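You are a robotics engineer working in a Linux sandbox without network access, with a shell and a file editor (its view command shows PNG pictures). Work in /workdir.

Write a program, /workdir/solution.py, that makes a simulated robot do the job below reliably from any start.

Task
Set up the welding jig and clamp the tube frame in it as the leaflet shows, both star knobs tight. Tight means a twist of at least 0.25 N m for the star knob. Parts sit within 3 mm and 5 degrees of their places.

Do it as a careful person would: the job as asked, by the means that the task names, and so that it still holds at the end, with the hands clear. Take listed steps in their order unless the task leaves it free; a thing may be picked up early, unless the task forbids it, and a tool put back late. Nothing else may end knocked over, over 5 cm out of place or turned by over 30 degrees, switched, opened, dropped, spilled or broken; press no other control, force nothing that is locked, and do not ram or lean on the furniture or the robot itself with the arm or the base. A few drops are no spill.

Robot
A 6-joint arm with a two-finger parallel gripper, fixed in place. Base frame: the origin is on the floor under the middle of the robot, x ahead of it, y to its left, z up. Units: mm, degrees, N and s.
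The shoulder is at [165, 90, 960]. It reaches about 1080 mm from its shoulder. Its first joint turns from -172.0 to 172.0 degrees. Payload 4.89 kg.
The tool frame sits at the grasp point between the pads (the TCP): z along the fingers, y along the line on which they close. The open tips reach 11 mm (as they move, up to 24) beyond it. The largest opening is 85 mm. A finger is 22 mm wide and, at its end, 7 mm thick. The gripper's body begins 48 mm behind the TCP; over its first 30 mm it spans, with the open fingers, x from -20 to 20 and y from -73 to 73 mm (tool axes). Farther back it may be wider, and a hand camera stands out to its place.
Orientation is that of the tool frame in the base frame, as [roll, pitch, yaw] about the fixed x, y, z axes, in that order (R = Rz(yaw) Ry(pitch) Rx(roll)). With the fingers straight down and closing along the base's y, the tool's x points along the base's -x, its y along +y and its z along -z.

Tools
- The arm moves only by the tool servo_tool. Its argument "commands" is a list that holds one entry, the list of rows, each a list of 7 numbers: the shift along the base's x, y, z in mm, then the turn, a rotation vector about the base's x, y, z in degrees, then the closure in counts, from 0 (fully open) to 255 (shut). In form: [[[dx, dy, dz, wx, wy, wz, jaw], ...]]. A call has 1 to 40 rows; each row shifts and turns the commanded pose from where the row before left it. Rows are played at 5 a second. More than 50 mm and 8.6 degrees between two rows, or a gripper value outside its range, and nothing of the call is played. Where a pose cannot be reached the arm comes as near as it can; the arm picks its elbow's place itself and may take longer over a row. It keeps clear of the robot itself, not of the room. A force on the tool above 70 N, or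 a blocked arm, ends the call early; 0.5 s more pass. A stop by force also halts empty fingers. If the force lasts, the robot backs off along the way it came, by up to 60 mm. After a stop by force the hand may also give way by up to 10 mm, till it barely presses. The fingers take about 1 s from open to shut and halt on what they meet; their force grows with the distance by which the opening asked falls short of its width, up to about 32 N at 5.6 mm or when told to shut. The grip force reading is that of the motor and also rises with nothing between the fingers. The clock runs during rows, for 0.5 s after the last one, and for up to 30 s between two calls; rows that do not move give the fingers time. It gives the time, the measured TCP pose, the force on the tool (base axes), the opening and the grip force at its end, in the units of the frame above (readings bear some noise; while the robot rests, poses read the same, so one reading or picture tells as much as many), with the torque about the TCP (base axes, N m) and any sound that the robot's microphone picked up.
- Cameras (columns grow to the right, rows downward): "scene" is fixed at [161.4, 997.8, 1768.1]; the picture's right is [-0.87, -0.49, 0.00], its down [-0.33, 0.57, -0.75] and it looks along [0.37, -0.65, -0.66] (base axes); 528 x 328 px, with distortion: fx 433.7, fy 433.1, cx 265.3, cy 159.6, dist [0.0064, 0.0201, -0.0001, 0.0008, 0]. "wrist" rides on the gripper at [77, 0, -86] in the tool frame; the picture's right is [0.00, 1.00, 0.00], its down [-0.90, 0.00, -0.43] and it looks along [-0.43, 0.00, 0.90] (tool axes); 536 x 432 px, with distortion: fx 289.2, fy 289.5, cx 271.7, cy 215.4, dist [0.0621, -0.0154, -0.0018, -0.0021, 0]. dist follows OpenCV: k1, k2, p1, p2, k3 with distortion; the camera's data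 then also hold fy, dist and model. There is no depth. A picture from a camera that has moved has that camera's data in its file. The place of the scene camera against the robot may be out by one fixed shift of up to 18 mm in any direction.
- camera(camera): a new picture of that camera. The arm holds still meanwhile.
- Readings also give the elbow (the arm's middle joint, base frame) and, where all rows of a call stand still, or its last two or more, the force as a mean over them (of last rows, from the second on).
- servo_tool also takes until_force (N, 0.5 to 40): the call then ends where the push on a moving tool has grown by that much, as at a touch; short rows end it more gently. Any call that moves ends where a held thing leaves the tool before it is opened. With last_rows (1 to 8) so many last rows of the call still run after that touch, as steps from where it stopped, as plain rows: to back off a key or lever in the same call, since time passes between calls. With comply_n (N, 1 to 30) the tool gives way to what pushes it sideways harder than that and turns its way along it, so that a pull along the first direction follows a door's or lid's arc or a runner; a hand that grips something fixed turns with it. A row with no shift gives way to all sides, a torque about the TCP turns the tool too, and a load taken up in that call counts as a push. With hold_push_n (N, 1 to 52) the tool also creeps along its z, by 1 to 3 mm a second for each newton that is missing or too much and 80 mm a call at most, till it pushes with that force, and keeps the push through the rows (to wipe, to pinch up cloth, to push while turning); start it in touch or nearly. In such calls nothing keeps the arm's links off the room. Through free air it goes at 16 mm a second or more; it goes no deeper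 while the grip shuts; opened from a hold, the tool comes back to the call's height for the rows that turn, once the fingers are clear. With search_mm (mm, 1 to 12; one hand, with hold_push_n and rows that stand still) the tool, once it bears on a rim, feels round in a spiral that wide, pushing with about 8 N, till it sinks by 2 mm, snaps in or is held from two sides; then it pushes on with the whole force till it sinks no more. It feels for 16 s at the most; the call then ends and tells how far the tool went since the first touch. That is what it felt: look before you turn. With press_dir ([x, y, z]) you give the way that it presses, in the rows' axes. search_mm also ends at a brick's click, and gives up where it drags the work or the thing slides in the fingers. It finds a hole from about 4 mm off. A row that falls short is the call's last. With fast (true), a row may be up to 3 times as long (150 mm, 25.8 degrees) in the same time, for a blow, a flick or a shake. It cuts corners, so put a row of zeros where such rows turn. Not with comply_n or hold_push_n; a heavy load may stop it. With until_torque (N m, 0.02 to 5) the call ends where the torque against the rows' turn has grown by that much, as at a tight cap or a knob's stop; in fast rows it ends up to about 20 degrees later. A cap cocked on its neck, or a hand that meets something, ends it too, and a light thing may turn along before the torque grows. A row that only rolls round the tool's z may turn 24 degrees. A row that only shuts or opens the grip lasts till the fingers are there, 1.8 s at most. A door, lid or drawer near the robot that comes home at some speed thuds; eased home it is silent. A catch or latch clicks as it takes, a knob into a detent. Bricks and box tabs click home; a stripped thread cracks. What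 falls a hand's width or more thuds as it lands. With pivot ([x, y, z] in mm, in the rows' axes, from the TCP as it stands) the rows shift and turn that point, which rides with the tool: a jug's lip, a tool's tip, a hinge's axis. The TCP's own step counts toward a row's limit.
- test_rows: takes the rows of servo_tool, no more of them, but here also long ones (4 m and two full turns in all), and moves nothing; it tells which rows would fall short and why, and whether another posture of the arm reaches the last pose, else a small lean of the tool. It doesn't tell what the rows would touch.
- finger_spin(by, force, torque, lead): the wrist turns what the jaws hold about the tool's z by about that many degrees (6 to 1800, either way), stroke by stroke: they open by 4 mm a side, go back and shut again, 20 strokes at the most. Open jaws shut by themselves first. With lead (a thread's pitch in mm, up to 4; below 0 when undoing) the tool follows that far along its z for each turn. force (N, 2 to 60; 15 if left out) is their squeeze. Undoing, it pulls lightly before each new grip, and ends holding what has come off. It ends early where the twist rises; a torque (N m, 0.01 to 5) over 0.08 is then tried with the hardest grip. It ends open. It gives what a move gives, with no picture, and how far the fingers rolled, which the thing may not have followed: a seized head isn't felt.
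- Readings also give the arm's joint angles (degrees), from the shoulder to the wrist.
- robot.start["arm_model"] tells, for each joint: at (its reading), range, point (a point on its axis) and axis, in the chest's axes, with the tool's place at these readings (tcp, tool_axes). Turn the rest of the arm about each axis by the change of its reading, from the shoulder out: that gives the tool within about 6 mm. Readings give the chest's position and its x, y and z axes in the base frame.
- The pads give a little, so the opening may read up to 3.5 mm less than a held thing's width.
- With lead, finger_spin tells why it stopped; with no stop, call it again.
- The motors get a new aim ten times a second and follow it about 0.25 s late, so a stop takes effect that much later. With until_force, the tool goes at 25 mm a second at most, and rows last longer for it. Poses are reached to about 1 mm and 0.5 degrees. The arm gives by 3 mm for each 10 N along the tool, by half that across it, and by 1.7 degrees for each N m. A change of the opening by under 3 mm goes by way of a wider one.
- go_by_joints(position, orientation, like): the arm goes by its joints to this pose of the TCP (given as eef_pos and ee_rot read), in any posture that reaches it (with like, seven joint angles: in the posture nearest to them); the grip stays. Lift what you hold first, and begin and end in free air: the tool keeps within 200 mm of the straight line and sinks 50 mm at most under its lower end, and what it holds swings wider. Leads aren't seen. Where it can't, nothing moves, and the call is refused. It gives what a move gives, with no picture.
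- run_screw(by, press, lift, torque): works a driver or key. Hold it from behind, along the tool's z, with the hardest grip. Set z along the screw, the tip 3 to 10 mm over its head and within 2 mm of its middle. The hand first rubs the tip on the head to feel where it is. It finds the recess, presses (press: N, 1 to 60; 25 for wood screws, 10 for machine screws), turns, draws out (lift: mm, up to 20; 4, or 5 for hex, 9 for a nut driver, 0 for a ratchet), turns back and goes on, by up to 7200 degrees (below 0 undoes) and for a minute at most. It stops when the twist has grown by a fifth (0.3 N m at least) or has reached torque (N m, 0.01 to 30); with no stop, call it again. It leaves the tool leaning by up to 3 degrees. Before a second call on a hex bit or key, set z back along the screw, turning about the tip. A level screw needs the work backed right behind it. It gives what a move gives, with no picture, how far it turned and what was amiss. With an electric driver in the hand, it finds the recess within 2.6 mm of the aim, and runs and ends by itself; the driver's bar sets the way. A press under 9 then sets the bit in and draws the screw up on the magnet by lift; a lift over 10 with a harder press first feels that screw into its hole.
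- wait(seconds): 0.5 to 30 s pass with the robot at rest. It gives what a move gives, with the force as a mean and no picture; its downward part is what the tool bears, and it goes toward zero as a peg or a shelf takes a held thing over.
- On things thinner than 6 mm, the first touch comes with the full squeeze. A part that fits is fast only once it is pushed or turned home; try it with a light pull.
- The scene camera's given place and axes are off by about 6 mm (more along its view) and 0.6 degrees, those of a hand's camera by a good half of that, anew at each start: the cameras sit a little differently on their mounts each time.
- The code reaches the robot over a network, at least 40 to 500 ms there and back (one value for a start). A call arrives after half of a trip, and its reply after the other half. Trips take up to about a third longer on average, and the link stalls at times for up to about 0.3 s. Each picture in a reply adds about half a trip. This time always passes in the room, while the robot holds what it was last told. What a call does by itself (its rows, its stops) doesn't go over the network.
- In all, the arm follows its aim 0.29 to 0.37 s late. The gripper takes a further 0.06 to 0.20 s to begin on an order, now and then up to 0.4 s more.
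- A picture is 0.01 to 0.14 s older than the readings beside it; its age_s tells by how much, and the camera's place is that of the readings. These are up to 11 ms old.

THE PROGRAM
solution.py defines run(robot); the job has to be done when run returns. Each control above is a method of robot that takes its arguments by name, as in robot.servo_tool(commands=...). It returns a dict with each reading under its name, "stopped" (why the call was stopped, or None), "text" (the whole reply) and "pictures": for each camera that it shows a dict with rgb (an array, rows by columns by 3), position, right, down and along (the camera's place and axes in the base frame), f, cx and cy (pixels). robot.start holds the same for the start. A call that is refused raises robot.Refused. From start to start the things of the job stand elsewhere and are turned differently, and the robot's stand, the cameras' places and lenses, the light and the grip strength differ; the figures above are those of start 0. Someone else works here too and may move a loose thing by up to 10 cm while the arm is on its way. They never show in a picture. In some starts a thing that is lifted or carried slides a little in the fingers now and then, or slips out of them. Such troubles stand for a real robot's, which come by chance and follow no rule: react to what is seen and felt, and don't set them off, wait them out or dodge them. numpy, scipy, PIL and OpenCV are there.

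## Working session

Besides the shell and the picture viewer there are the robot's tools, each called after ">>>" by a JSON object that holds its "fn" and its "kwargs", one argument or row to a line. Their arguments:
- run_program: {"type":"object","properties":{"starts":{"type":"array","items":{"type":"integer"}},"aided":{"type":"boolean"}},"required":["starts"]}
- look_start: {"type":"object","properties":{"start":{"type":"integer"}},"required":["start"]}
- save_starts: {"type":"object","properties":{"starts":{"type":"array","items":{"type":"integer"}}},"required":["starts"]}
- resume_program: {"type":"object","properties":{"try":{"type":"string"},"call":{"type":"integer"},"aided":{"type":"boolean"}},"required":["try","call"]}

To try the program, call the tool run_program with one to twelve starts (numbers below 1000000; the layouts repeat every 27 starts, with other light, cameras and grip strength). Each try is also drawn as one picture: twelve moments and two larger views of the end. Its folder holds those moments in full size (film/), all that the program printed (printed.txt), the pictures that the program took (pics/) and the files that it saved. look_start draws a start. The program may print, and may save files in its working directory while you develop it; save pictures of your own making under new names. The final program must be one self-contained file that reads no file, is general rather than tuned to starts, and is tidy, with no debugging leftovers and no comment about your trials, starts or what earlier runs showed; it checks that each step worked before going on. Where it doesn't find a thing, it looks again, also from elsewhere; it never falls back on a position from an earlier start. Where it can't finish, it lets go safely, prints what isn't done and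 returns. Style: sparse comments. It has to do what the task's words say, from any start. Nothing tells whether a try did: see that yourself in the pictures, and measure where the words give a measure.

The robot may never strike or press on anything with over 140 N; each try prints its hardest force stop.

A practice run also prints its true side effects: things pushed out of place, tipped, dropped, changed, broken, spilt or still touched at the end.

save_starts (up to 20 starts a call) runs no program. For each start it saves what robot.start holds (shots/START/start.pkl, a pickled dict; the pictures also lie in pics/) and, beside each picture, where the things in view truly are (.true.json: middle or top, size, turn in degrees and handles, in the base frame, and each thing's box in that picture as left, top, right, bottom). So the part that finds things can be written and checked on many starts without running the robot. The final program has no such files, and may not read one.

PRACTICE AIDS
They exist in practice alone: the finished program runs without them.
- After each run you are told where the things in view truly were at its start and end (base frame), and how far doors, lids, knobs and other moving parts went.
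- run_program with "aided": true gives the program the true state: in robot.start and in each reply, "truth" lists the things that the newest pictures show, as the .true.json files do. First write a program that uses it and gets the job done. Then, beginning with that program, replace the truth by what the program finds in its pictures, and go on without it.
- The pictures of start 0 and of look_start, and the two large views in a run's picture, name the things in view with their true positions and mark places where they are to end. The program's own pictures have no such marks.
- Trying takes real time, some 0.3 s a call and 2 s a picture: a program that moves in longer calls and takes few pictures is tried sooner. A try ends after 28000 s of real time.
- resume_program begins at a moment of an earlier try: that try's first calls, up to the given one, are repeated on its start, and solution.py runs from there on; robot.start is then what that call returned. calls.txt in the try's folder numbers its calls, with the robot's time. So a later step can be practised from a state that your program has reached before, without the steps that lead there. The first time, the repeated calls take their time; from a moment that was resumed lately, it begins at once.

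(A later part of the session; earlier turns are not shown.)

View /workdir/tmp/a.png

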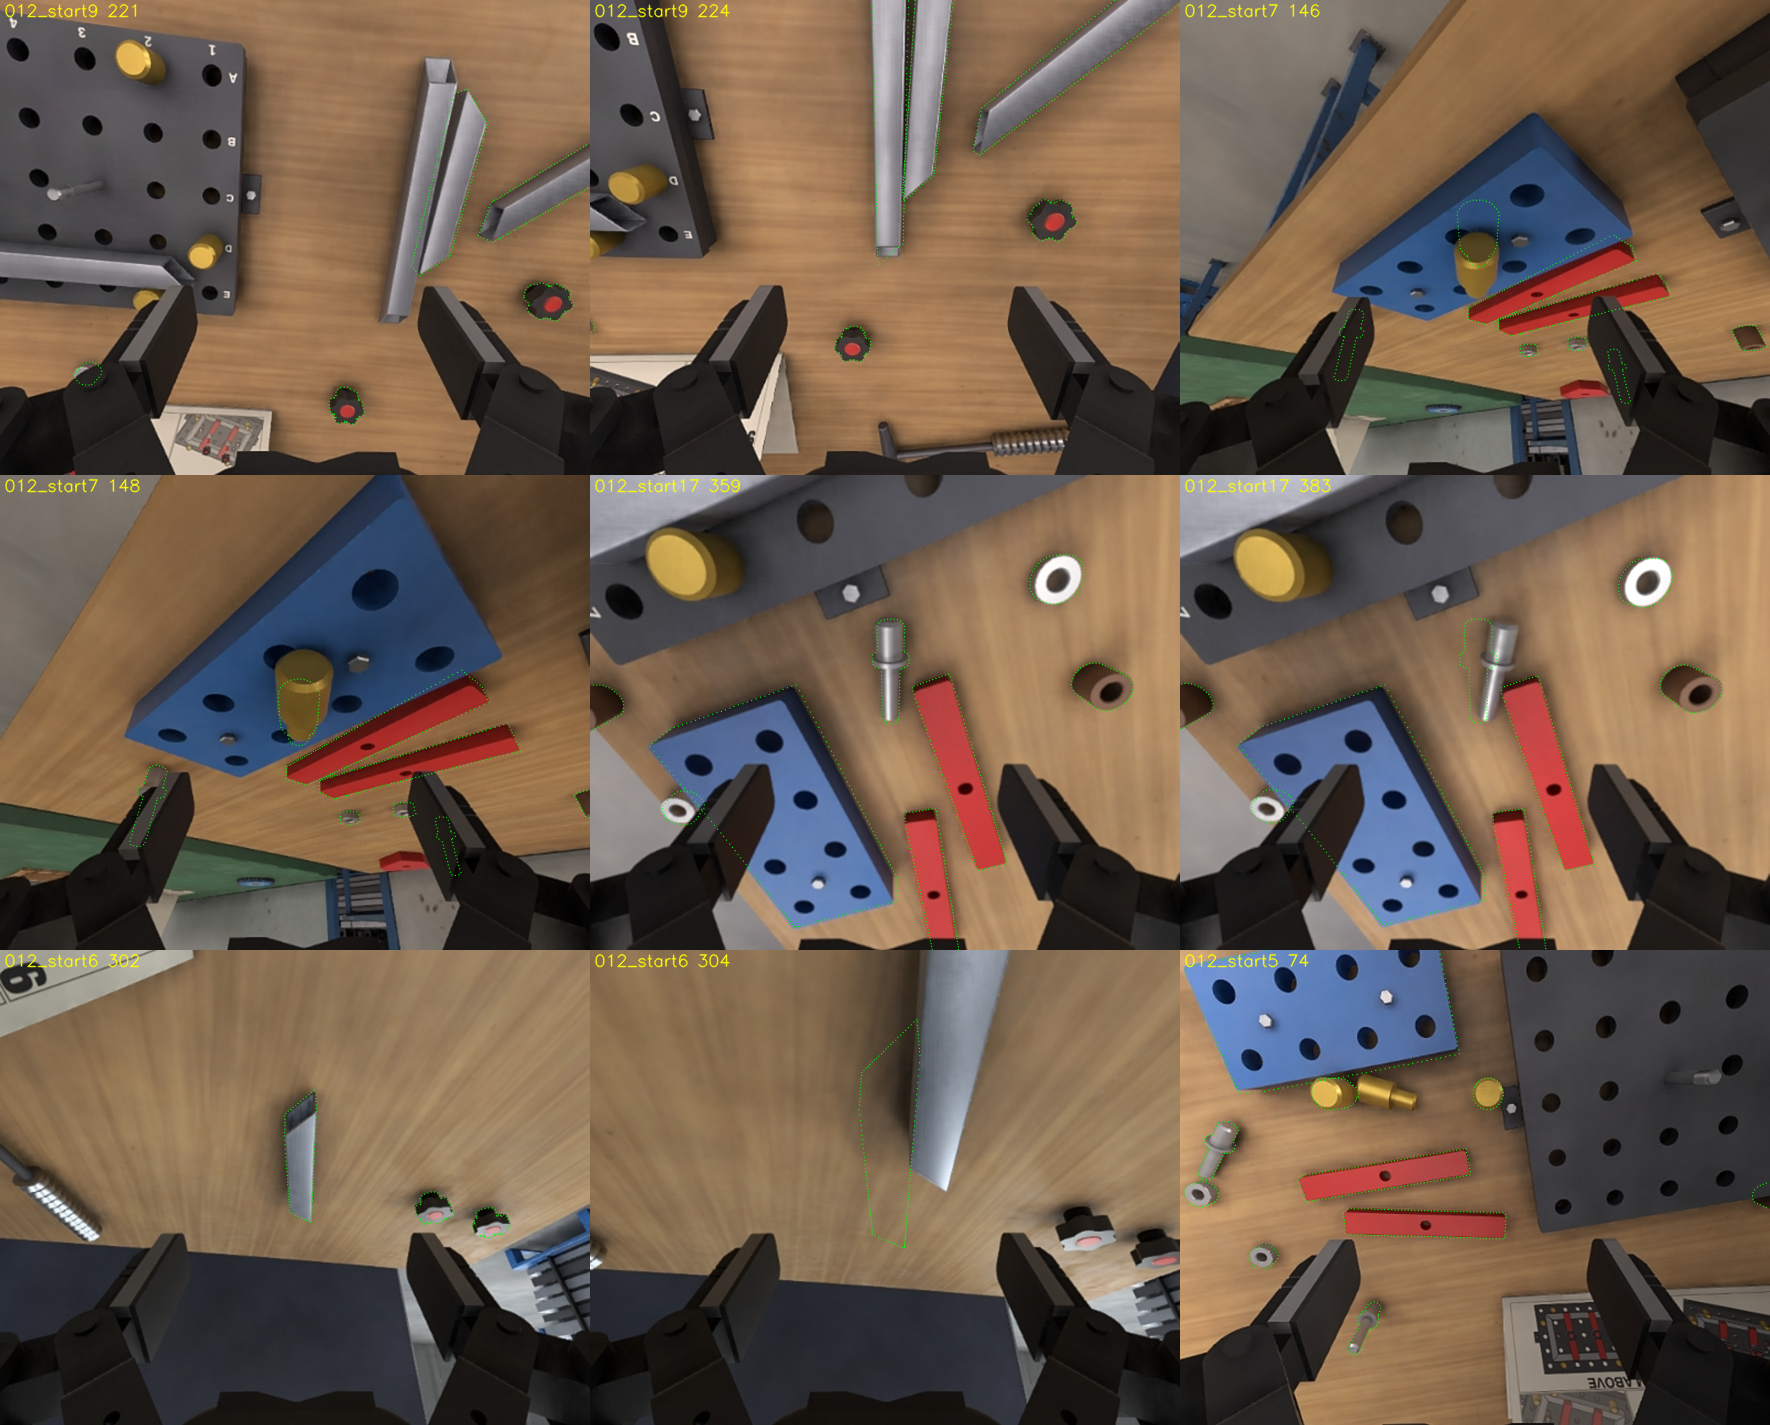

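```bash
cd /workdir && wc -l src/*.py && cat src/a_base.py src/b_plate.py
```

```text
  217 src/a_base.py
  111 src/b_plate.py
  188 src/c_kinds.py
  254 src/d_find.py
   82 src/e_bench.py
   46 src/f_match.py
  139 src/m_arm.py
  196 src/n_plan.py
   77 src/o_survey.py
  222 src/p_job.py
    8 src/z_run.py
 1540 total
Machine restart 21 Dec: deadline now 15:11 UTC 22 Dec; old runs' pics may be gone
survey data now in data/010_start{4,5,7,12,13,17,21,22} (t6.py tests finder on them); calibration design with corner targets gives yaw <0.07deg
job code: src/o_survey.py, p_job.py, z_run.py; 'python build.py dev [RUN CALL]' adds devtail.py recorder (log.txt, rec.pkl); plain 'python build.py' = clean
"""Sets up the welding jig as its leaflet shows and clamps the tube frame in it."""
import functools
import itertools
from dataclasses import dataclass, field

import cv2
import numpy as np
from scipy import ndimage
from scipy.optimize import least_squares
from scipy.spatial import ConvexHull, cKDTree
from scipy.spatial.transform import Rotation

UP = np.array([0.0, 0.0, 1.0])
TOOL_DOWN = np.diag([-1.0, 1.0, -1.0])
CAMERA_AT = np.array([76.8, 0.0, -86.3])
CAMERA_LEAN = 25.5

# The jig's frame: origin in the middle of the plate's top, x from row A to row E, y from column 7 to column 1.
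PITCH = 50.0
HOLE_RADIUS = 8.0
PLATE_HALF = np.array([125.0, 175.0])
PLATE_HEIGHT = 32.0
ROWS = "ABCDE"
STUDS = ("C3", "C5")
WORK_AREA = ((-196.0, 400.0), (-680.0, 680.0))
HOLES = [r + str(c) for r in ROWS for c in range(1, 8) if r + str(c) not in STUDS]


class Trouble(Exception):
    """A step could not be done."""


def unit(v):
    v = np.asarray(v, float)
    return v / np.maximum(np.linalg.norm(v, axis=-1, keepdims=True), 1e-9)


def cross(a, b):
    return np.array([a[1] * b[2] - a[2] * b[1], a[2] * b[0] - a[0] * b[2], a[0] * b[1] - a[1] * b[0]])


def turn(axis, degrees):
    return Rotation.from_rotvec(unit(axis) * np.radians(degrees)).as_matrix()


def turn_between(a, b):
    """Rotation vector in degrees that takes orientation a to b."""
    return Rotation.from_matrix(b @ a.T).as_rotvec(degrees=True)


def heading(v):
    return np.degrees(np.arctan2(v[1], v[0]))


def wrap(degrees, period=360.0):
    return (degrees + period / 2) % period - period / 2


def level(degrees):
    return np.array([np.cos(np.radians(degrees)), np.sin(np.radians(degrees)), 0.0])


def tool_axes(yaw, lean=0.0):
    """Fingers down, camera facing along yaw; a positive lean swings the fingers that way."""
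    return turn(UP, yaw) @ turn([0, 1, 0], -lean) @ TOOL_DOWN


def ring(radius, z=0.0, n=24):
    a = np.arange(n) * 2 * np.pi / n
    return np.c_[radius * np.cos(a), radius * np.sin(a), np.full(n, float(z))]


def box(xs, ys, zs):
    return np.array(list(itertools.product(xs, ys, zs)), float)


def hole_at(name):
    return np.array([(ROWS.index(name[0]) - 2) * PITCH, (4 - int(name[1])) * PITCH, 0.0])


@dataclass
class Pose:
    p: np.ndarray
    R: np.ndarray = field(default_factory=lambda: np.eye(3))

    def __call__(self, points):
        return np.asarray(points, float) @ self.R.T + self.p

    def __matmul__(self, other):
        return Pose(self(other.p), self.R @ other.R)

    def inverse(self):
        return Pose(-self.R.T @ self.p, self.R.T)

    def moved(self, shift):
        return Pose(self.p + shift, self.R)


CAMERA = Pose(CAMERA_AT, turn([0, 1, 0], -CAMERA_LEAN) @ turn(UP, 90))


def tip_reach(opening):
    """How far the finger tips reach beyond the TCP at this opening."""
    return min(np.sqrt(57.0 ** 2 - (opening / 2 - 5.0) ** 2) - 32.0, 24.0)


def hand_blocks(opening):
    """Convex blocks, in the tool frame, that together cover the fingers and the gripper's body."""
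    w, tip = opening / 2, tip_reach(opening)
    blocks = []
    for s in (-1, 1):
        pad = box((-11, 11), (s * w, s * (w + 7)), (tip,))
        root = box((-11, 11), (s * w, s * (w + 14)), (tip - 38,))
        joint = box((-14, 14), (s * (w - 1), s * (w + 31)), (tip - 44, tip - 56))
        knuckle = box((-20, 20), (s * 6, s * 73), (-70, -85))
        blocks += [np.vstack([pad, root]), np.vstack([root, joint]), np.vstack([joint, knuckle])]
    return blocks + [box((-20, 20), (-32, 32), (-48, -85))]


class View:
    """One picture of the wrist camera, with its pose corrected by the calibrated mount error."""

    def __init__(self, picture, mount, opening):
        self.rgb = np.asarray(picture["rgb"], np.float32)
        self.size = np.array(self.rgb.shape[1::-1])
        self.focal = np.array([picture["f"], picture.get("fy", picture["f"])], float)
        self.centre = np.array([picture["cx"], picture["cy"]], float)
        self.dist = np.array(picture.get("dist", np.zeros(5)), float)
        axes = np.array([picture["right"], picture["down"], picture["along"]], float).T
        self.given = Pose(np.array(picture["position"], float), Rotation.from_matrix(axes).as_matrix())
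        self.remount(mount)
        self.tool = self.given @ CAMERA.inverse()
        self.clear = 1 - cv2.dilate(self.draw([self.tool(b) for b in hand_blocks(opening)]), np.ones((7, 7)))

    def remount(self, mount):
        self.pose = self.given @ Pose(mount[:3], Rotation.from_rotvec(mount[3:], degrees=True).as_matrix())

    def project(self, points):
        q = (np.asarray(points, float) - self.pose.p) @ self.pose.R
        xy = q[..., :2] / np.maximum(q[..., 2:], 1.0)
        x, y = xy[..., 0], xy[..., 1]
        r2 = np.minimum(x * x + y * y, 2.0)
        k1, k2, p1, p2, k3 = self.dist
        gain = 1 + r2 * (k1 + r2 * (k2 + r2 * k3))
        xc, yc = np.clip(x, -1.5, 1.5), np.clip(y, -1.5, 1.5)
        u = x * gain + 2 * p1 * xc * yc + p2 * (r2 + 2 * xc * xc)
        v = y * gain + p1 * (r2 + 2 * yc * yc) + 2 * p2 * xc * yc
        return np.clip(np.stack([u, v], -1) * self.focal + self.centre, -4000, 4000)

    def rays(self, pixels):
        matrix = np.array([[self.focal[0], 0, self.centre[0]], [0, self.focal[1], self.centre[1]], [0, 0, 1]])
        xy = cv2.undistortPoints(np.array(pixels, float).reshape(-1, 1, 2), matrix, self.dist)[:, 0]
        return unit(np.c_[xy, np.ones(len(xy))] @ self.pose.R.T)

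    def on_level(self, pixels, z):
        d = self.rays(pixels)
        return self.pose.p + d * ((z - self.pose.p[2]) / np.minimum(d[:, 2], -1e-3))[:, None]

    def sample(self, image, pixels):
        uv = np.asarray(pixels, np.float32)
        grid = uv if uv.ndim == 3 else uv.reshape(-1, 1, 2)
        out = cv2.remap(image, grid[..., 0], grid[..., 1], cv2.INTER_LINEAR, borderMode=cv2.BORDER_CONSTANT)
        return out.reshape(uv.shape[:-1] + image.shape[2:])

    def sees(self, pixels):
        return self.sample(self.clear.astype(np.float32), pixels) > 0.99

    def frames(self, points):
        """Which of the points fall within the picture."""
        pixels = self.project(points)
        ahead = (points - self.pose.p) @ self.pose.R[:, 2] > 20
        return ahead & np.all((pixels > 0) & (pixels < self.size), -1)

    def sight(self):
        """The direction of each pixel's ray."""
        coarse = np.mgrid[0:self.size[1] + 8:8, 0:self.size[0] + 8:8][::-1].transpose(1, 2, 0)
        rays = self.rays(coarse).reshape(coarse.shape[:2] + (3,)).astype(np.float32)
        return self.sample(rays, np.mgrid[0:self.size[1], 0:self.size[0]][::-1].transpose(1, 2, 0) / 8)

    def cover(self, things):
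        """Mask of the pixels whose rays meet one of these large things."""
        rays = self.sight()[::2, ::2]
        ends = self.pose.p + 3000 * rays.reshape(-1, 3)
        hit = np.any([thing.hides(self.pose.p, ends) for thing in things], 0).reshape(rays.shape[:2])
        return cv2.resize(hit.astype(np.uint8), tuple(map(int, self.size)), interpolation=cv2.INTER_NEAREST)

    def draw(self, blocks):
        """Mask of the pixels that these convex blocks cover."""
        mask = np.zeros(self.rgb.shape[:2], np.uint8)
        for block in blocks:
            hull = cv2.convexHull(np.round(self.project(block) * 16).astype(np.int32))
            cv2.fillConvexPoly(mask, hull, 1, shift=4)
        return mask

    def edges(self, pixels, normals, reach, image=None):
        """Offset along each normal to the strongest colour step within reach, and that step's strength."""
        steps = np.arange(-reach - 1.0, reach + 1.01, 0.25)
        lines = pixels[:, None] + normals[:, None] * steps[None, :, None]
        values = self.sample(self.rgb if image is None else image, lines)
        slope = ndimage.gaussian_filter1d(values.reshape(len(pixels), len(steps), -1), 2.5, axis=1, order=1)
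        strength = 4 * np.linalg.norm(slope, axis=2)
        best = 4 + np.argmax((strength * np.exp(-0.25 * (steps / reach) ** 2))[:, 4:-4], axis=1)
        i = np.arange(len(pixels))
        before, at, after = strength[i, best - 1], strength[i, best], strength[i, best + 1]
        bend = before - 2 * at + after
        offset = steps[best] + 0.25 * np.clip(0.5 * (before - after) / np.minimum(bend, -1e-6), -1, 1)
        good = (best > 4) & (best < len(steps) - 5) & self.sees(lines[:, 0]) & self.sees(lines[:, -1])
        return offset, np.where(good, at, 0.0)


def outward_normals(outline):
    """Unit normals of a closed pixel outline that runs round a convex or star-shaped figure."""
    tangent = np.roll(outline, -1, -2) - np.roll(outline, 1, -2)
    normals = unit(np.stack([tangent[..., 1], -tangent[..., 0]], -1))
    outward = np.sum(normals * (outline - outline.mean(-2, keepdims=True)), (-1, -2), keepdims=True)
    return normals * np.sign(outward)


def dark_spots(view, z):
    """Places on the level z that look like holes in a dark grey plate."""
    step = 2.0
    middle = view.on_level([view.centre], z)[0]
    offsets = np.arange(-550, 551, step)
    grid = np.dstack(np.meshgrid(middle[0] + offsets, middle[1] + offsets, indexing="ij") + (np.full((len(offsets),) * 2, z),))
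    pixels = view.project(grid)
    colour = view.sample(view.rgb, pixels) + 6.0
    shade = np.log(colour.mean(2))
    around = cv2.medianBlur(np.clip(shade * 45, 0, 255).astype(np.uint8), 17) / 45.0
    depth = around - cv2.GaussianBlur(shade, (0, 0), 1.6)
    wide = cv2.GaussianBlur(colour, (0, 0), 7.0)
    grey = np.log(wide.max(2) / wide.min(2)) < 0.55
    seen = cv2.erode(view.sees(pixels).astype(np.uint8), np.ones((11, 11))) > 0
    peaks = (depth == ndimage.maximum_filter(depth, 13)) & (depth > 0.25) & grey & seen
    return grid[peaks][:, :2]


def find_plate(view, z):
    """The hole lattice in a picture: (pose, holes matched, whether all rows and columns show), or None."""
    spots = dark_spots(view, z)
    best = None
    for a, b in itertools.combinations(range(len(spots)), 2):
        if abs(np.linalg.norm(spots[b] - spots[a]) - PITCH) > 5:
            continue
        origin, along = complex(*spots[a]), complex(*(spots[b] - spots[a]))
        places = spots[:, 0] + 1j * spots[:, 1]
        for span in (1.6, 3.2, 7.5):
            cells = (places - origin) / along
            whole = np.round(cells)
            near = (np.abs(cells - whole) < 0.12) & (np.abs(cells) < span)
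            if near.sum() < 4:
                break
            along, origin = np.linalg.lstsq(np.c_[whole[near], np.ones(near.sum())], places[near], rcond=None)[0]
        else:
            if best is None or near.sum() > len(best[0]):
                best = whole[near], origin, along
    if best is None or len(best[0]) < 12:
        return None
    cells, origin, along = best
    windows = []
    for quarter, i, j in itertools.product((1, 1j), range(-7, 8), range(-7, 8)):
        local = (cells - complex(i, j)) / quarter
        inside = local[(np.abs(local.real) < 2.5) & (np.abs(local.imag) < 3.5)]
        if len(inside):
            windows.append((len(inside), -abs(inside.mean()), complex(i, j), quarter, inside))
    count, _, middle, quarter, inside = max(windows, key=lambda w: w[:2])
    centre, across = origin + along * middle, along * quarter
    complete = count >= 25 and np.ptp(inside.real) > 3.5 and np.ptp(inside.imag) > 5.5
    z = view.pose.p[2] - (view.pose.p[2] - z) * PITCH / abs(along)
    centre = view.pose.p[:2] + (np.array([centre.real, centre.imag]) - view.pose.p[:2]) * PITCH / abs(along)
    yaw = np.degrees(np.angle(across))
    if level(yaw)[:2] @ centre < 0:
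        yaw += 180
    return Pose(np.r_[centre, z], turn(UP, yaw)), count, complete


def hole_rims(view, jig, names, reach):
    """Measured middles of these holes in the picture, as (points in the jig's frame, pixels)."""
    places, pixels = [], []
    grey = view.rgb.mean(2)
    for name in names:
        outline = view.project(jig(hole_at(name) + ring(HOLE_RADIUS)))
        normals = outward_normals(outline)
        shift = np.zeros(2)
        for search in (reach, 2.0):
            offset, strength = view.edges(outline + shift, normals, search, grey)
            good = strength > max(0.3 * np.median(strength), 2.0)
            if good.sum() < 21:
                break
            design = np.c_[normals, np.ones(len(normals))][good]
            answer = np.linalg.lstsq(design, offset[good], rcond=None)[0]
            shift = shift + answer[:2]
        else:
            if np.std(design @ answer - offset[good]) < 0.25 and abs(answer[2]) < 0.8:
                places.append(hole_at(name))
                pixels.append(view.project(jig(hole_at(name))) + shift)
    return np.reshape(places, (-1, 3)), np.reshape(pixels, (-1, 2))


def calibrate(views, jig, mount):
    """Fits the jig's pose and the camera's mount error to the holes in these pictures."""
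    def unpack(x):
        for view in views:
            view.remount(x[4:])
        return Pose(x[:3], turn(UP, x[3]))

    def misfit(x):
        pose = unpack(x)
        errors = [(v.project(pose(places)) - pixels).ravel() for v, (places, pixels) in zip(views, found)]
        return np.concatenate(errors + [x[4:7] * 0.1, x[7:] * 1.0])

    x = np.r_[jig.p, heading(jig.R[:, 0]), mount]
    for reach in (6.0, 4.0, 2.5):
        found = [hole_rims(view, unpack(x), HOLES, reach) for view in views]
        fit = least_squares(misfit, x, loss="soft_l1", f_scale=0.3)
        x = fit.x
    return unpack(x), x[4:], [len(places) for places, _ in found], np.sqrt(np.mean(fit.fun ** 2))



def jig_offset(view, jig):
    """The small level shift by which the holes in this picture differ from where they are expected."""
    offset = np.zeros(3)
    for reach in (4.0, 2.5):
        places, pixels = hole_rims(view, jig.moved(offset), HOLES, reach)
        if len(places) < 3:
            return np.zeros(3)
        offset = np.median(view.on_level(pixels, jig.p[2]) - jig(places), 0)
    return offset
```

```bash
cd /workdir && cat src/c_kinds.py src/d_find.py
```

```text
def lathe(*profile):
    """Convex block turned from (radius, height) pairs."""
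    return np.vstack([ring(radius, z) for radius, z in profile])


def border(corners, z, spacing=3.0):
    """Points along the closed polygon with these corners."""
    corners = np.c_[corners, np.full(len(corners), z)]
    return np.vstack([np.linspace(a, b, int(np.linalg.norm(b - a) / spacing) + 2)[1:-1]
                      for a, b in zip(corners, np.roll(corners, -1, 0))])


def skin(blocks, spacing):
    """Points spread over the surface of these convex blocks."""
    points = []
    for block in blocks:
        for a, b, c in block[ConvexHull(block).simplices]:
            n = int(max(np.linalg.norm(b - a), np.linalg.norm(c - a), np.linalg.norm(c - b)) / spacing * 1.5) + 1
            i, j = np.nonzero(np.add.outer(np.arange(n + 1), np.arange(n + 1)) <= n)
            points.append(a + np.outer(i / n, b - a) + np.outer(j / n, c - a))
    points = np.vstack(points)
    return points[np.unique(np.round(points / spacing), axis=0, return_index=True)[1]]


class Kind:
    """A rigid shape made of convex blocks. Its origin is in the middle of its underside, as it is mounted."""

    def __init__(self, name, colour, blocks, period=0.0, tips=(), rims=(), spacing=3.0):
        self.name, self.colour, self.blocks = name, colour, blocks
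        self.period, self.rims = period, rims
        self.cloud = skin(blocks, spacing)
        self.corners = np.vstack(blocks)
        self.low, self.high = self.corners.min(0), self.corners.max(0)
        self.height, self.long = self.high[2], self.high[0] > 50
        self.middle = (self.low + self.high) / 2
        shrink = np.maximum(1 - 9 / (self.high - self.low), 0.5)
        self.core = self.middle + (np.random.default_rng(0).permutation(self.cloud)[:80] - self.middle) * shrink
        self.bounds = [block.min(0) for block in blocks], [block.max(0) for block in blocks]
        self.planes = [np.unique(ConvexHull(block).equations.round(6), axis=0) for block in blocks]
        self.rests = [np.eye(3)] + [turn(axis, degrees) for axis, degrees in tips]


def tube(name, length):
    """A mitred square tube along x, with its long face toward +y."""
    ends = [box((-half, half), (y,), (0, 25)) for half, y in ((length / 2, 12.5), (length / 2 - 25, -12.5))]
    top = border([(length / 2, 12.5), (-length / 2, 12.5), (25 - length / 2, -12.5), (length / 2 - 25, -12.5)], 25)
    return Kind(name, "steel", [np.vstack(ends)], 360.0, [(X, 90), (X, -90)], [top])


def star_blocks():
    lobe = np.vstack([lathe((5.0, 13), (5.0, 26)) + [15, 0, 0], box((6,), (-10, 10), (13, 26))])
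    return [lathe((11, 0), (11, 13)), lathe((16, 13), (16, 26))] + [lobe @ turn(UP, 60 * i).T for i in range(6)]


X, Y = np.eye(3)[:2]
SHANK = 20.0
STOP = Kind("stop pin", "brass", [lathe((6.5, 0), (7.75, 2), (7.75, 20)), lathe((12.4, 20), (12.4, 49.5), (10.2, 52))],
            tips=[(Y, 90), (Y, 180)], rims=[ring(10.2, 52, 36)])
LOCATOR = Kind("locating pin", "steel", [lathe((6.5, 0), (7.8, 2), (7.8, 20)), lathe((11, 20), (11, 24)),
                                         lathe((5.7, 24), (5.7, 64), (4.2, 66))],
               tips=[(Y, 97)], rims=[ring(4.2, 66), ring(11, 24, 36)])
BARREL = Kind("hinge barrel", "rust", [lathe((11.5, 0), (11.5, 22))], tips=[(Y, 90)],
              rims=[ring(6.25, 22, 36), ring(11.5, 22, 36)])
WASHER = Kind("washer", "steel", [lathe((12, 0), (12, 10))], tips=[(Y, 90)], rims=[ring(5.6, 10, 36), ring(12, 10, 36)])
KNOB = Kind("star knob", "knob", star_blocks(), 60.0, rims=[ring(9, 26.5, 48)])
CLAMP = Kind("bridge clamp", "red", [box((-85, 85), (-12.5, 12.5), (0, 12))], 180.0, [(X, 90)],
             [ring(5.6, 12, 48), border([(85, 12.5), (-85, 12.5), (-85, -12.5), (85, -12.5)], 12)])
LONG_TUBE, SHORT_TUBE = tube("long tube", 274.0), tube("short tube", 174.0)
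TUBES = (LONG_TUBE, SHORT_TUBE)


def places(names, z):
    return [Pose(hole_at(name) + z * UP) for name in names]


# The leaflet's steps in their order, with each part's place in the jig's frame.
PLACES = {
    STOP: places(("E2", "E6", "D1", "B7", "A2", "A6"), -SHANK),
    LONG_TUBE: [Pose(75 * level(yaw), turn(UP, yaw - 90)) for yaw in (0, 180)],
    SHORT_TUBE: [Pose(125 * level(yaw), turn(UP, yaw - 90)) for yaw in (90, 270)],
    LOCATOR: places(("C2", "C6"), -SHANK),
    BARREL: places(("C2", "C6"), 4),
    CLAMP: places(STUDS, 25),
    WASHER: places(STUDS, 37),
    KNOB: places(STUDS, 47),
}
KINDS = tuple(PLACES)

PLATE = Kind("plate", None, [box((-125, 125), (-175, 175), (-PLATE_HEIGHT, 0)),
                             box((-20, 20), (-200, 200), (-PLATE_HEIGHT, -PLATE_HEIGHT + 10))], spacing=5.0)
BENCH_TOP = Kind("bench top", None, [box(*WORK_AREA, (-PLATE_HEIGHT - 1, -PLATE_HEIGHT))], spacing=100.0)
STUD = Kind("stud", None, [lathe((5, 0), (5, 55))])
RACK = Kind("rack", "blue", [box((-47, 47), (-98, 98), (0, 22))], 180.0, spacing=4.0)
SHEET = box((-3, 3), (-215, 215), (0, 305)) @ turn(Y, 31).T
LEAFLET = Kind("leaflet", None, [SHEET, box((0, 200), (-215, 215), (0, 4))], spacing=10.0)


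@dataclass(eq=False)
class Thing:
    kind: Kind
    pose: Pose
    quality: float = 0.0

    @property
    def centre(self):
        return self.pose(self.kind.middle)

    @property
    def top(self):
        return self.pose(self.kind.corners)[:, 2].max()

    @property
    def bottom(self):
        return self.pose(self.kind.corners)[:, 2].min()

    @property
    def upright(self):
        return self.pose.R[2, 2] > 0.98

    def blocks(self):
        return [self.pose(block) for block in self.kind.blocks]

    def cloud(self):
        return self.pose(self.kind.cloud)

    def covers(self, point, margin=0.0):
        """Whether the point lies over this thing's footprint."""
        local = self.pose.inverse()(point)
        return np.all((local > self.kind.low - margin)[:2] & (local < self.kind.high + margin)[:2])

    def gap(self, points, most=10.0):
        """About the least distance from these points to the thing, counted up to most."""
        x, y, z = self.pose.R.T @ (points - self.pose.p).T
        for planes, low, high in zip(self.kind.planes, *self.kind.bounds):
            near = np.flatnonzero((z > low[2] - most) & (z < high[2] + most) & (y > low[1] - most) & (y < high[1] + most)
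                                  & (x > low[0] - most) & (x < high[0] + most))
            if len(near):
                most = min(most, (planes[:, :3] @ [x[near], y[near], z[near]] + planes[:, 3:]).max(0).min())
        return most

    def hides(self, eye, points):
        """Which of the points lie behind this thing, seen from eye."""
        back = self.pose.inverse()
        eye, points = back(eye), back(points)
        hidden = np.zeros(len(points), bool)
        for planes in self.kind.planes:
            gap = planes[:, :3] @ eye + planes[:, 3] + 0.3
            rate = (points - eye) @ planes[:, :3].T
            meet = -gap / np.where(np.abs(rate) < 1e-9, 1e-9, rate)
            hidden |= np.where(rate < 0, meet, 0).max(1) < np.minimum(np.where(rate >= 0, meet, 1).min(1), 1)
        return hidden

    def rims(self, view):
        """Points on the edges of the top face, their pixels and the outward normals there."""
        points = [self.pose(rim) for rim in self.kind.rims]
        pixels = [view.project(rim) for rim in points]
        return np.vstack(points), np.vstack(pixels), np.vstack([outward_normals(rim) for rim in pixels])

    def contours(self, view):
        """The silhouette, and the top face's edges if that faces the camera."""
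        if (view.pose.p - self.centre) @ self.pose.R[:, 2] < 25:
            return self.outline(view)
        return tuple(np.vstack(pair) for pair in zip(self.outline(view), self.rims(view)))

    def outline(self, view, spacing=2.5):
        """Points on the thing's silhouette in this view, their pixels and the outward normals there."""
        hulls, points, normals, owner = [], [], [], []
        for block in self.blocks():
            pixels = view.project(block)
            order = cv2.convexHull(pixels.astype(np.float32), returnPoints=False)[:, 0]
            corners, flat = block[order], pixels[order]
            sides = np.roll(flat, -1, 0) - flat
            outward = unit(np.c_[sides[:, 1], -sides[:, 0]])
            run = np.r_[0, np.cumsum(np.linalg.norm(sides, axis=1) + 1e-9)]
            at = np.linspace(0, run[-1], int(np.clip(run[-1] / spacing, 12, 160)), endpoint=False)
            side = np.searchsorted(run, at, "right") - 1
            share = (at - run[side]) / (run[side + 1] - run[side])
            points.append(corners[side] + share[:, None] * (np.roll(corners, -1, 0) - corners)[side])
            normals.append(outward[side])
            owner.append(np.full(len(at), len(hulls)))
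            hulls.append((outward, np.sum(outward * flat, 1)))
        points, normals, owner = np.vstack(points), np.vstack(normals), np.concatenate(owner)
        pixels = view.project(points)
        keep = np.ones(len(points), bool)
        for i, (outward, offsets) in enumerate(hulls):
            keep &= (owner == i) | (((pixels + normals) @ outward.T - offsets).max(1) > 0)
        return points[keep], pixels[keep], normals[keep]

def chroma(rgb):
    smooth = cv2.GaussianBlur(rgb, (0, 0), 0.7) + 4.0
    return np.log(smooth[..., [0, 2]] / smooth[..., 1:2])


def wood_tone(view, guess=(0.24, -0.33), spread=0.2):
    """The bench top's chroma in this picture."""
    tones, tone = chroma(view.rgb)[view.clear > 0][::5], np.array(guess)
    for width in (spread, 0.08):
        near = np.abs(tones - tone).max(1) < width
        if near.sum() > 1500:
            tone = np.median(tones[near], 0)
    return tone


def colour_evidence(view, wood):
    """For each colour, a map that is positive where the picture has that colour."""
    red, blue = np.moveaxis(chroma(view.rgb) - wood_tone(view, wood, 0.08), 2, 0)
    grey = (0.36 * blue - 0.24 * red) / 0.18
    maps = {"brass": np.minimum((-blue - 0.25) / 0.15, (0.5 - red) / 0.15),
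            "red": (red - 0.45) / 0.25,
            "steel": np.minimum((grey - 0.3) / 0.2, (1.65 - grey) / 0.2),
            "blue": (grey - 1.6) / 0.3}
    brown = (grey < 0.45) & (maps["brass"] < 0) & (maps["red"] < 0)
    shade = np.log(cv2.GaussianBlur(view.rgb[..., 1], (0, 0), 0.7) + 4.0)
    rusty = (2.0 * (red + blue) - 0.8 * (shade - np.median(shade[brown] if brown.any() else shade))).astype(np.float32)
    plain = cv2.erode(brown * view.clear, np.ones((5, 5))).astype(np.float32)
    filled = cv2.blur(rusty * plain, (61, 61)) / (cv2.blur(plain, (61, 61)) + 1e-3)
    around = cv2.medianBlur(np.clip(np.where(plain > 0, rusty, filled) * 80 + 100, 0, 255).astype(np.uint8), 81)
    rusty -= (around - 100.0) / 80
    maps["rust"] = np.where(brown | ((rusty > 1.0) & (grey < 0.9) & (red < 0.45)), (rusty - 0.25) / 0.15, -1)
    maps["brown"] = np.minimum(np.where(brown, 1.0, -1.0), (red + 0.06) / 0.04)
    maps["knob"] = np.maximum.reduce([maps["red"], maps["steel"], (rusty - 0.6) / 0.3])
    return {name: values.astype(np.float32) for name, values in maps.items()}


def twisted(pose, about, twist):
    """The pose shifted by twist[:3] and turned about a point by the rotation vector twist[3:] (degrees)."""
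    spin = Rotation.from_rotvec(twist[3:], degrees=True).as_matrix()
    return Pose(about + spin @ (pose.p - about) + twist[:3], spin @ pose.R)


def align(thing, views, freedoms, measure, reaches, stiffness=0.05, contour=Thing.outline, swell=False):
    """Moves the thing along these twists till its outline lies on the edges that measure() finds.

    With swell, the edges may all lie a little outside or inside the outline, as those of colour patches do.
    """
    freedoms, total = np.array(freedoms, float), np.zeros(len(freedoms) + 1)
    springs = np.r_[np.full(len(freedoms), stiffness), 4.0]
    for reach in reaches:
        slopes, offsets, weights = [], [], []
        for view in views:
            points, pixels, normals = contour(thing, view)
            offset, weight = measure(view, points, pixels, normals, reach)
            moves = freedoms[:, None, :3] + np.cross(np.radians(freedoms[:, None, 3:]), points - thing.centre)
            slopes.append(np.sum((view.project(points + 0.1 * moves) - pixels) * normals, 2).T * 10)
            offsets.append(offset)
            weights.append(weight)
        slopes, offsets, weights = np.vstack(slopes), np.concatenate(offsets), np.concatenate(weights)
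        slopes, step = np.c_[slopes, np.full(len(slopes), float(swell))], np.zeros(len(total))
        for scale in (reach, reach / 2, reach / 4, reach / 4):
            trust = weights / (1 + ((offsets - slopes @ step) / scale) ** 2)
            step = np.linalg.solve(slopes.T * trust @ slopes + np.diag(springs), slopes.T * trust @ offsets - springs * total)
        total[:-1] += step[:-1]
        thing.pose = twisted(thing.pose, thing.centre, step[:-1] @ freedoms)


def sharp_edges(view, points, pixels, normals, reach):
    offset, strength = view.edges(pixels, normals, reach)
    return offset, np.clip(strength / (0.1 * view.sample(view.rgb, pixels).mean(1) + 2) - 0.3, 0, 1)


def resting_freedoms(thing):
    """The ways in which a thing that rests on a level surface can move and look different."""
    round_from_above = not thing.kind.period and abs(thing.pose.R[2, 2]) > 0.98
    return np.eye(6)[[0, 1] if round_from_above else [0, 1, 5]]


class Finder:
    """Explains the coloured patches in a set of pictures by known shapes."""

    def __init__(self, bench, views, known=()):
        self.bench, self.views = bench, views
        self.maps = {view: bench.evidence(view) for view in views}
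        for thing in known:
            self.explain(thing)

    def explain(self, thing):
        for view in self.showing(thing):
            covered = cv2.dilate(view.draw(thing.blocks()), np.ones((5, 5))) > 0
            for values in self.maps[view].values():
                values[covered] = 0

    def showing(self, thing):
        return [view for view in self.views if view.frames(thing.pose(thing.kind.cloud[::23])).any()]

    def visible(self, view, points):
        return ~np.any([fixed.hides(view.pose.p, points) for fixed in self.bench.solids], 0)

    def transitions(self, colour):
        def measure(view, points, pixels, normals, reach):
            steps = np.arange(-reach - 2.0, reach + 2.01, 0.5)
            values = view.sample(self.maps[view][colour], pixels[:, None] + normals[:, None] * steps[None, :, None])
            drop = -ndimage.gaussian_filter1d(values, 2.0, axis=1, order=1)
            best = 4 + np.argmax((drop * np.exp(-0.3 * (steps / reach) ** 2))[:, 4:-4], 1)
            rows = np.arange(len(pixels))
            inner, outer = values[rows, best - 4], values[rows, best + 4]
            window = np.maximum(drop[rows[:, None], best[:, None] + np.arange(-3, 4)], 1e-6) ** 2
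            offset = steps[best] + 0.5 * (window @ np.arange(-3, 4)) / window.sum(1)
            return offset, np.clip(np.minimum(inner, -outer) * 2, 0, 1) * self.visible(view, points)
        return measure

    def judge(self, thing):
        """How well the outline fits (0 to 1), how much of it the best view shows, and the area it explains."""
        good = counted = shown = gain = 0.0
        for view in self.showing(thing):
            values = self.maps[view][thing.kind.colour]
            points, pixels, normals = thing.outline(view)
            size = np.sort(thing.kind.high - thing.kind.low)[1] * view.focal[0] / np.linalg.norm(thing.centre - view.pose.p)
            margin = np.clip(size / 9, 2.0, 4.0)
            inner, outer = view.sample(values, pixels - 0.9 * margin * normals), view.sample(values, pixels + 1.2 * margin * normals)
            known = (np.abs(inner) > 0.01) & (np.abs(outer) > 0.01) & self.visible(view, points)
            crisp = sharp_edges(view, points, pixels, normals, 2.0)[1] > 0.2 if thing.kind is BARREL else True
            good += np.sum(known & (inner > 0) & (outer < 0) & crisp)
            counted += known.sum()
            shown = max(shown, known.mean())
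            core = thing.pose(thing.kind.core)
            gain += np.mean(view.sample(values, view.project(core)) * self.visible(view, core)) * view.draw(thing.blocks()).sum()
        return good / max(counted, 1), shown, gain

    def guess(self, view, pixel, kind, rest, floor, sunk):
        """The pose of this kind, in this rest on this level, that best covers the patch round the pixel."""
        points = kind.core @ rest.T
        lift = floor - sunk - (kind.corners @ rest[2]).min()
        span = kind.high - kind.low
        long_side = np.argmax(span) if kind.period else 2
        along = np.linspace(-0.45, 0.45, int(span[long_side] / 7) + 2)
        spine = (kind.middle + np.outer(along, span * np.eye(3)[long_side])) @ rest.T
        period = kind.period if rest[2, 2] > 0.98 else 360.0 if kind.period or rest[2, 2] > -0.98 else 0.0
        yaws = np.arange(0, max(period, 1), 4.0 if span.max() > 100 else 15.0)
        spins = Rotation.from_rotvec(np.outer(yaws, UP), degrees=True).as_matrix()
        hits = view.on_level(np.tile(pixel, (len(spine), 1)), lift + spine[:, 2])
        origins = hits[None] - np.einsum("yij,sj->ysi", spins, spine)
        above = points[:, 2] + lift >= floor
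        clouds = (origins[:, :, None] + np.einsum("yij,pj->ypi", spins, points)[:, None]).reshape(-1, len(points), 3)
        cover = lambda v, which: v.sample(self.maps[v][kind.colour], v.project(clouds[which])) * above
        leaders = np.argsort(-cover(view, slice(None)).sum(1))[:120]
        votes = np.hstack([cover(v, leaders) for v in self.views if v is view or v.frames(clouds[leaders[0]]).any()])
        best = np.argmax(votes.sum(1))
        yaw, place = np.unravel_index(leaders[best], origins.shape[:2])
        return Thing(kind, Pose(origins[yaw, place], spins[yaw] @ rest), votes[best].sum() / (np.abs(votes[best]).sum() + 1))

    def fit(self, thing, reaches=(10, 6, 4, 2.5)):
        views = self.showing(thing)
        if views:
            align(thing, views, resting_freedoms(thing), self.transitions(thing.kind.colour), reaches, swell=True)
        thing.quality, shown, gain = self.judge(thing)
        return gain * thing.quality ** 2 if thing.quality > 0.6 and shown > 0.4 else 0.0

    def identify(self, view, pixel, radius, kinds, thorough):
        """The thing that best explains the patch of this radius (mm) round the pixel, or None."""
        best, best_worth = None, 0.0
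        for kind in kinds:
            sides = np.sort(kind.high - kind.low)
            if not 0.22 * sides[0] < radius < 1.2 * sides[1] or view.sample(self.maps[view][kind.colour], [pixel])[0] <= 0:
                continue
            floors = self.bench.floors(view, pixel)
            rests = kind.rests[kind is BARREL:] if thorough else kind.rests[:2 if kind in (STOP, LOCATOR) else 1]
            ways = list(itertools.product(rests, floors, [0.0]))
            if kind in (STOP, LOCATOR):
                ways += [(kind.rests[0], floor, SHANK) for floor in floors[1:]]
            for rest, floor, sunk in ways:
                thing = self.guess(view, pixel, kind, rest, floor, sunk)
                if thing.quality < 0.15 or not self.bench.bears(thing, floor):
                    continue
                flip = Thing(kind, twisted(thing.pose, thing.centre, 180.0 * np.eye(6)[5]))
                for thing in [thing, flip] if kind.period == 360 or abs(rest[2, 2]) < 0.5 else [thing]:
                    worth = self.fit(thing) * (1.0 if thing.upright else 0.85)
                    if worth > best_worth:
                        best, best_worth = thing, worth
        return best

    def patches(self, colours):
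        """(radius in mm, view, pixel, colour) of the middles of all patches, the well seen ones first."""
        found = []
        for view, colour in itertools.product(self.views, colours):
            mask = cv2.morphologyEx((self.maps[view][colour] > 0).astype(np.uint8), cv2.MORPH_CLOSE, np.ones((3, 3)))
            depth = cv2.distanceTransform(np.pad(mask, 1), cv2.DIST_L2, 5)[1:-1, 1:-1]
            peaks = np.argwhere((depth == ndimage.maximum_filter(depth, 15)) & (depth > 2.4))
            taken = []
            for row, column in peaks:
                if all(np.hypot(row - r, column - c) > 12 for r, c in taken):
                    taken.append((row, column))
                    pixel = np.array([column, row], float)
                    distance = np.linalg.norm(view.on_level([pixel], self.bench.table + 15)[0] - view.pose.p)
                    found.append((depth[row, column] * distance / view.focal[0], distance, view, pixel, colour))
        return sorted(found, key=lambda patch: -patch[0] / patch[1])

    def ring_score(self, view, centres):
        """How clearly each centre is a dark bore in a lighter brown ring."""
        shade = np.log(view.rgb.mean(2) + 4.0)
        around = view.project(centres[:, None] + ring(9.0, 0, 12))
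        inside = view.sample(shade, view.project(centres[:, None] + ring(3.5, 0, 6))).mean(1)
        brown = np.mean(view.sample(self.maps[view]["brown"], around) > 0, 1) > 0.7
        seen = np.all(view.sees(around), 1)
        return np.where(brown & seen, view.sample(shade, around).min(1) - inside, 0)

    def standing_barrels(self, patches):
        """Barrels on end differ little from the wood, so they are known by their bore."""
        barrels = []
        for _, _, view, pixel, colour in patches:
            for floor in self.bench.floors(view, pixel) if colour == "rust" else ():
                centres = view.on_level([pixel], floor + 22) + box(*[np.arange(-12, 12.1, 1.5)] * 2, (0,))
                score = self.ring_score(view, centres)
                barrel = Thing(BARREL, Pose(centres[np.argmax(score)] - 22 * UP), 1.0)
                if score.max() > 0.3 and self.bench.bears(barrel, floor):
                    top = barrel.pose(22 * UP) + box(*[np.arange(-3, 3.1, 1.5)] * 2, (0,))
                    scores = {v: self.ring_score(v, top).max() for v in self.showing(barrel)}
                    if max(scores.values(), default=0) > 0.6:
                        views = [v for v in scores if scores[v] > 0.3]
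                        align(barrel, views, resting_freedoms(barrel), sharp_edges, (3, 2), contour=Thing.rims)
                        barrels.append(barrel)
                        self.explain(barrel)
        return barrels

    def confirm(self, thing, least):
        """Refits a thing that was seen before; False if the pictures show that it is no longer there."""
        if thing.kind is BARREL and thing.upright:
            top = thing.pose(22 * UP) + box(*[np.arange(-4, 4.1, 1.0)] * 2, (0,))
            views = [v for v in self.views if self.visible(v, thing.pose(ring(14, 22))).all()
                     and np.all(v.sample(self.maps[v]["brown"], v.project(thing.pose(ring(14, 22)))) != 0)]
            good = [v for v in views if self.ring_score(v, top).max() > 0.25]
            if good:
                thing.pose = Pose(top[np.argmax(self.ring_score(good[-1], top))] - 22 * UP)
                align(thing, good, resting_freedoms(thing), sharp_edges, (3, 2), contour=Thing.rims)
            return bool(good) or not views
        trial = Thing(thing.kind, thing.pose)
        if self.judge(trial)[1] < 0.5:
            return True
        if self.fit(trial, (5, 3, 2)) > 0 and self.judge(trial)[1] > 0.8:
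            thing.pose = trial.pose
        return trial.quality > least

    def find(self, kinds, thorough=False):
        patches = self.patches({kind.colour for kind in kinds} - {"knob"})
        things = self.standing_barrels(patches) if BARREL in kinds else []
        for radius, _, view, pixel, colour in sorted(patches, key=lambda patch: patch[4] == "rust"):
            if view.sample(self.maps[view][colour], [pixel])[0] > 0 and (thorough or colour != "rust"):
                thing = self.identify(view, pixel, radius, [k for k in kinds if k.colour == colour or k is KNOB], thorough)
                if thing:
                    things.append(thing)
                    self.explain(thing)
        return things
```

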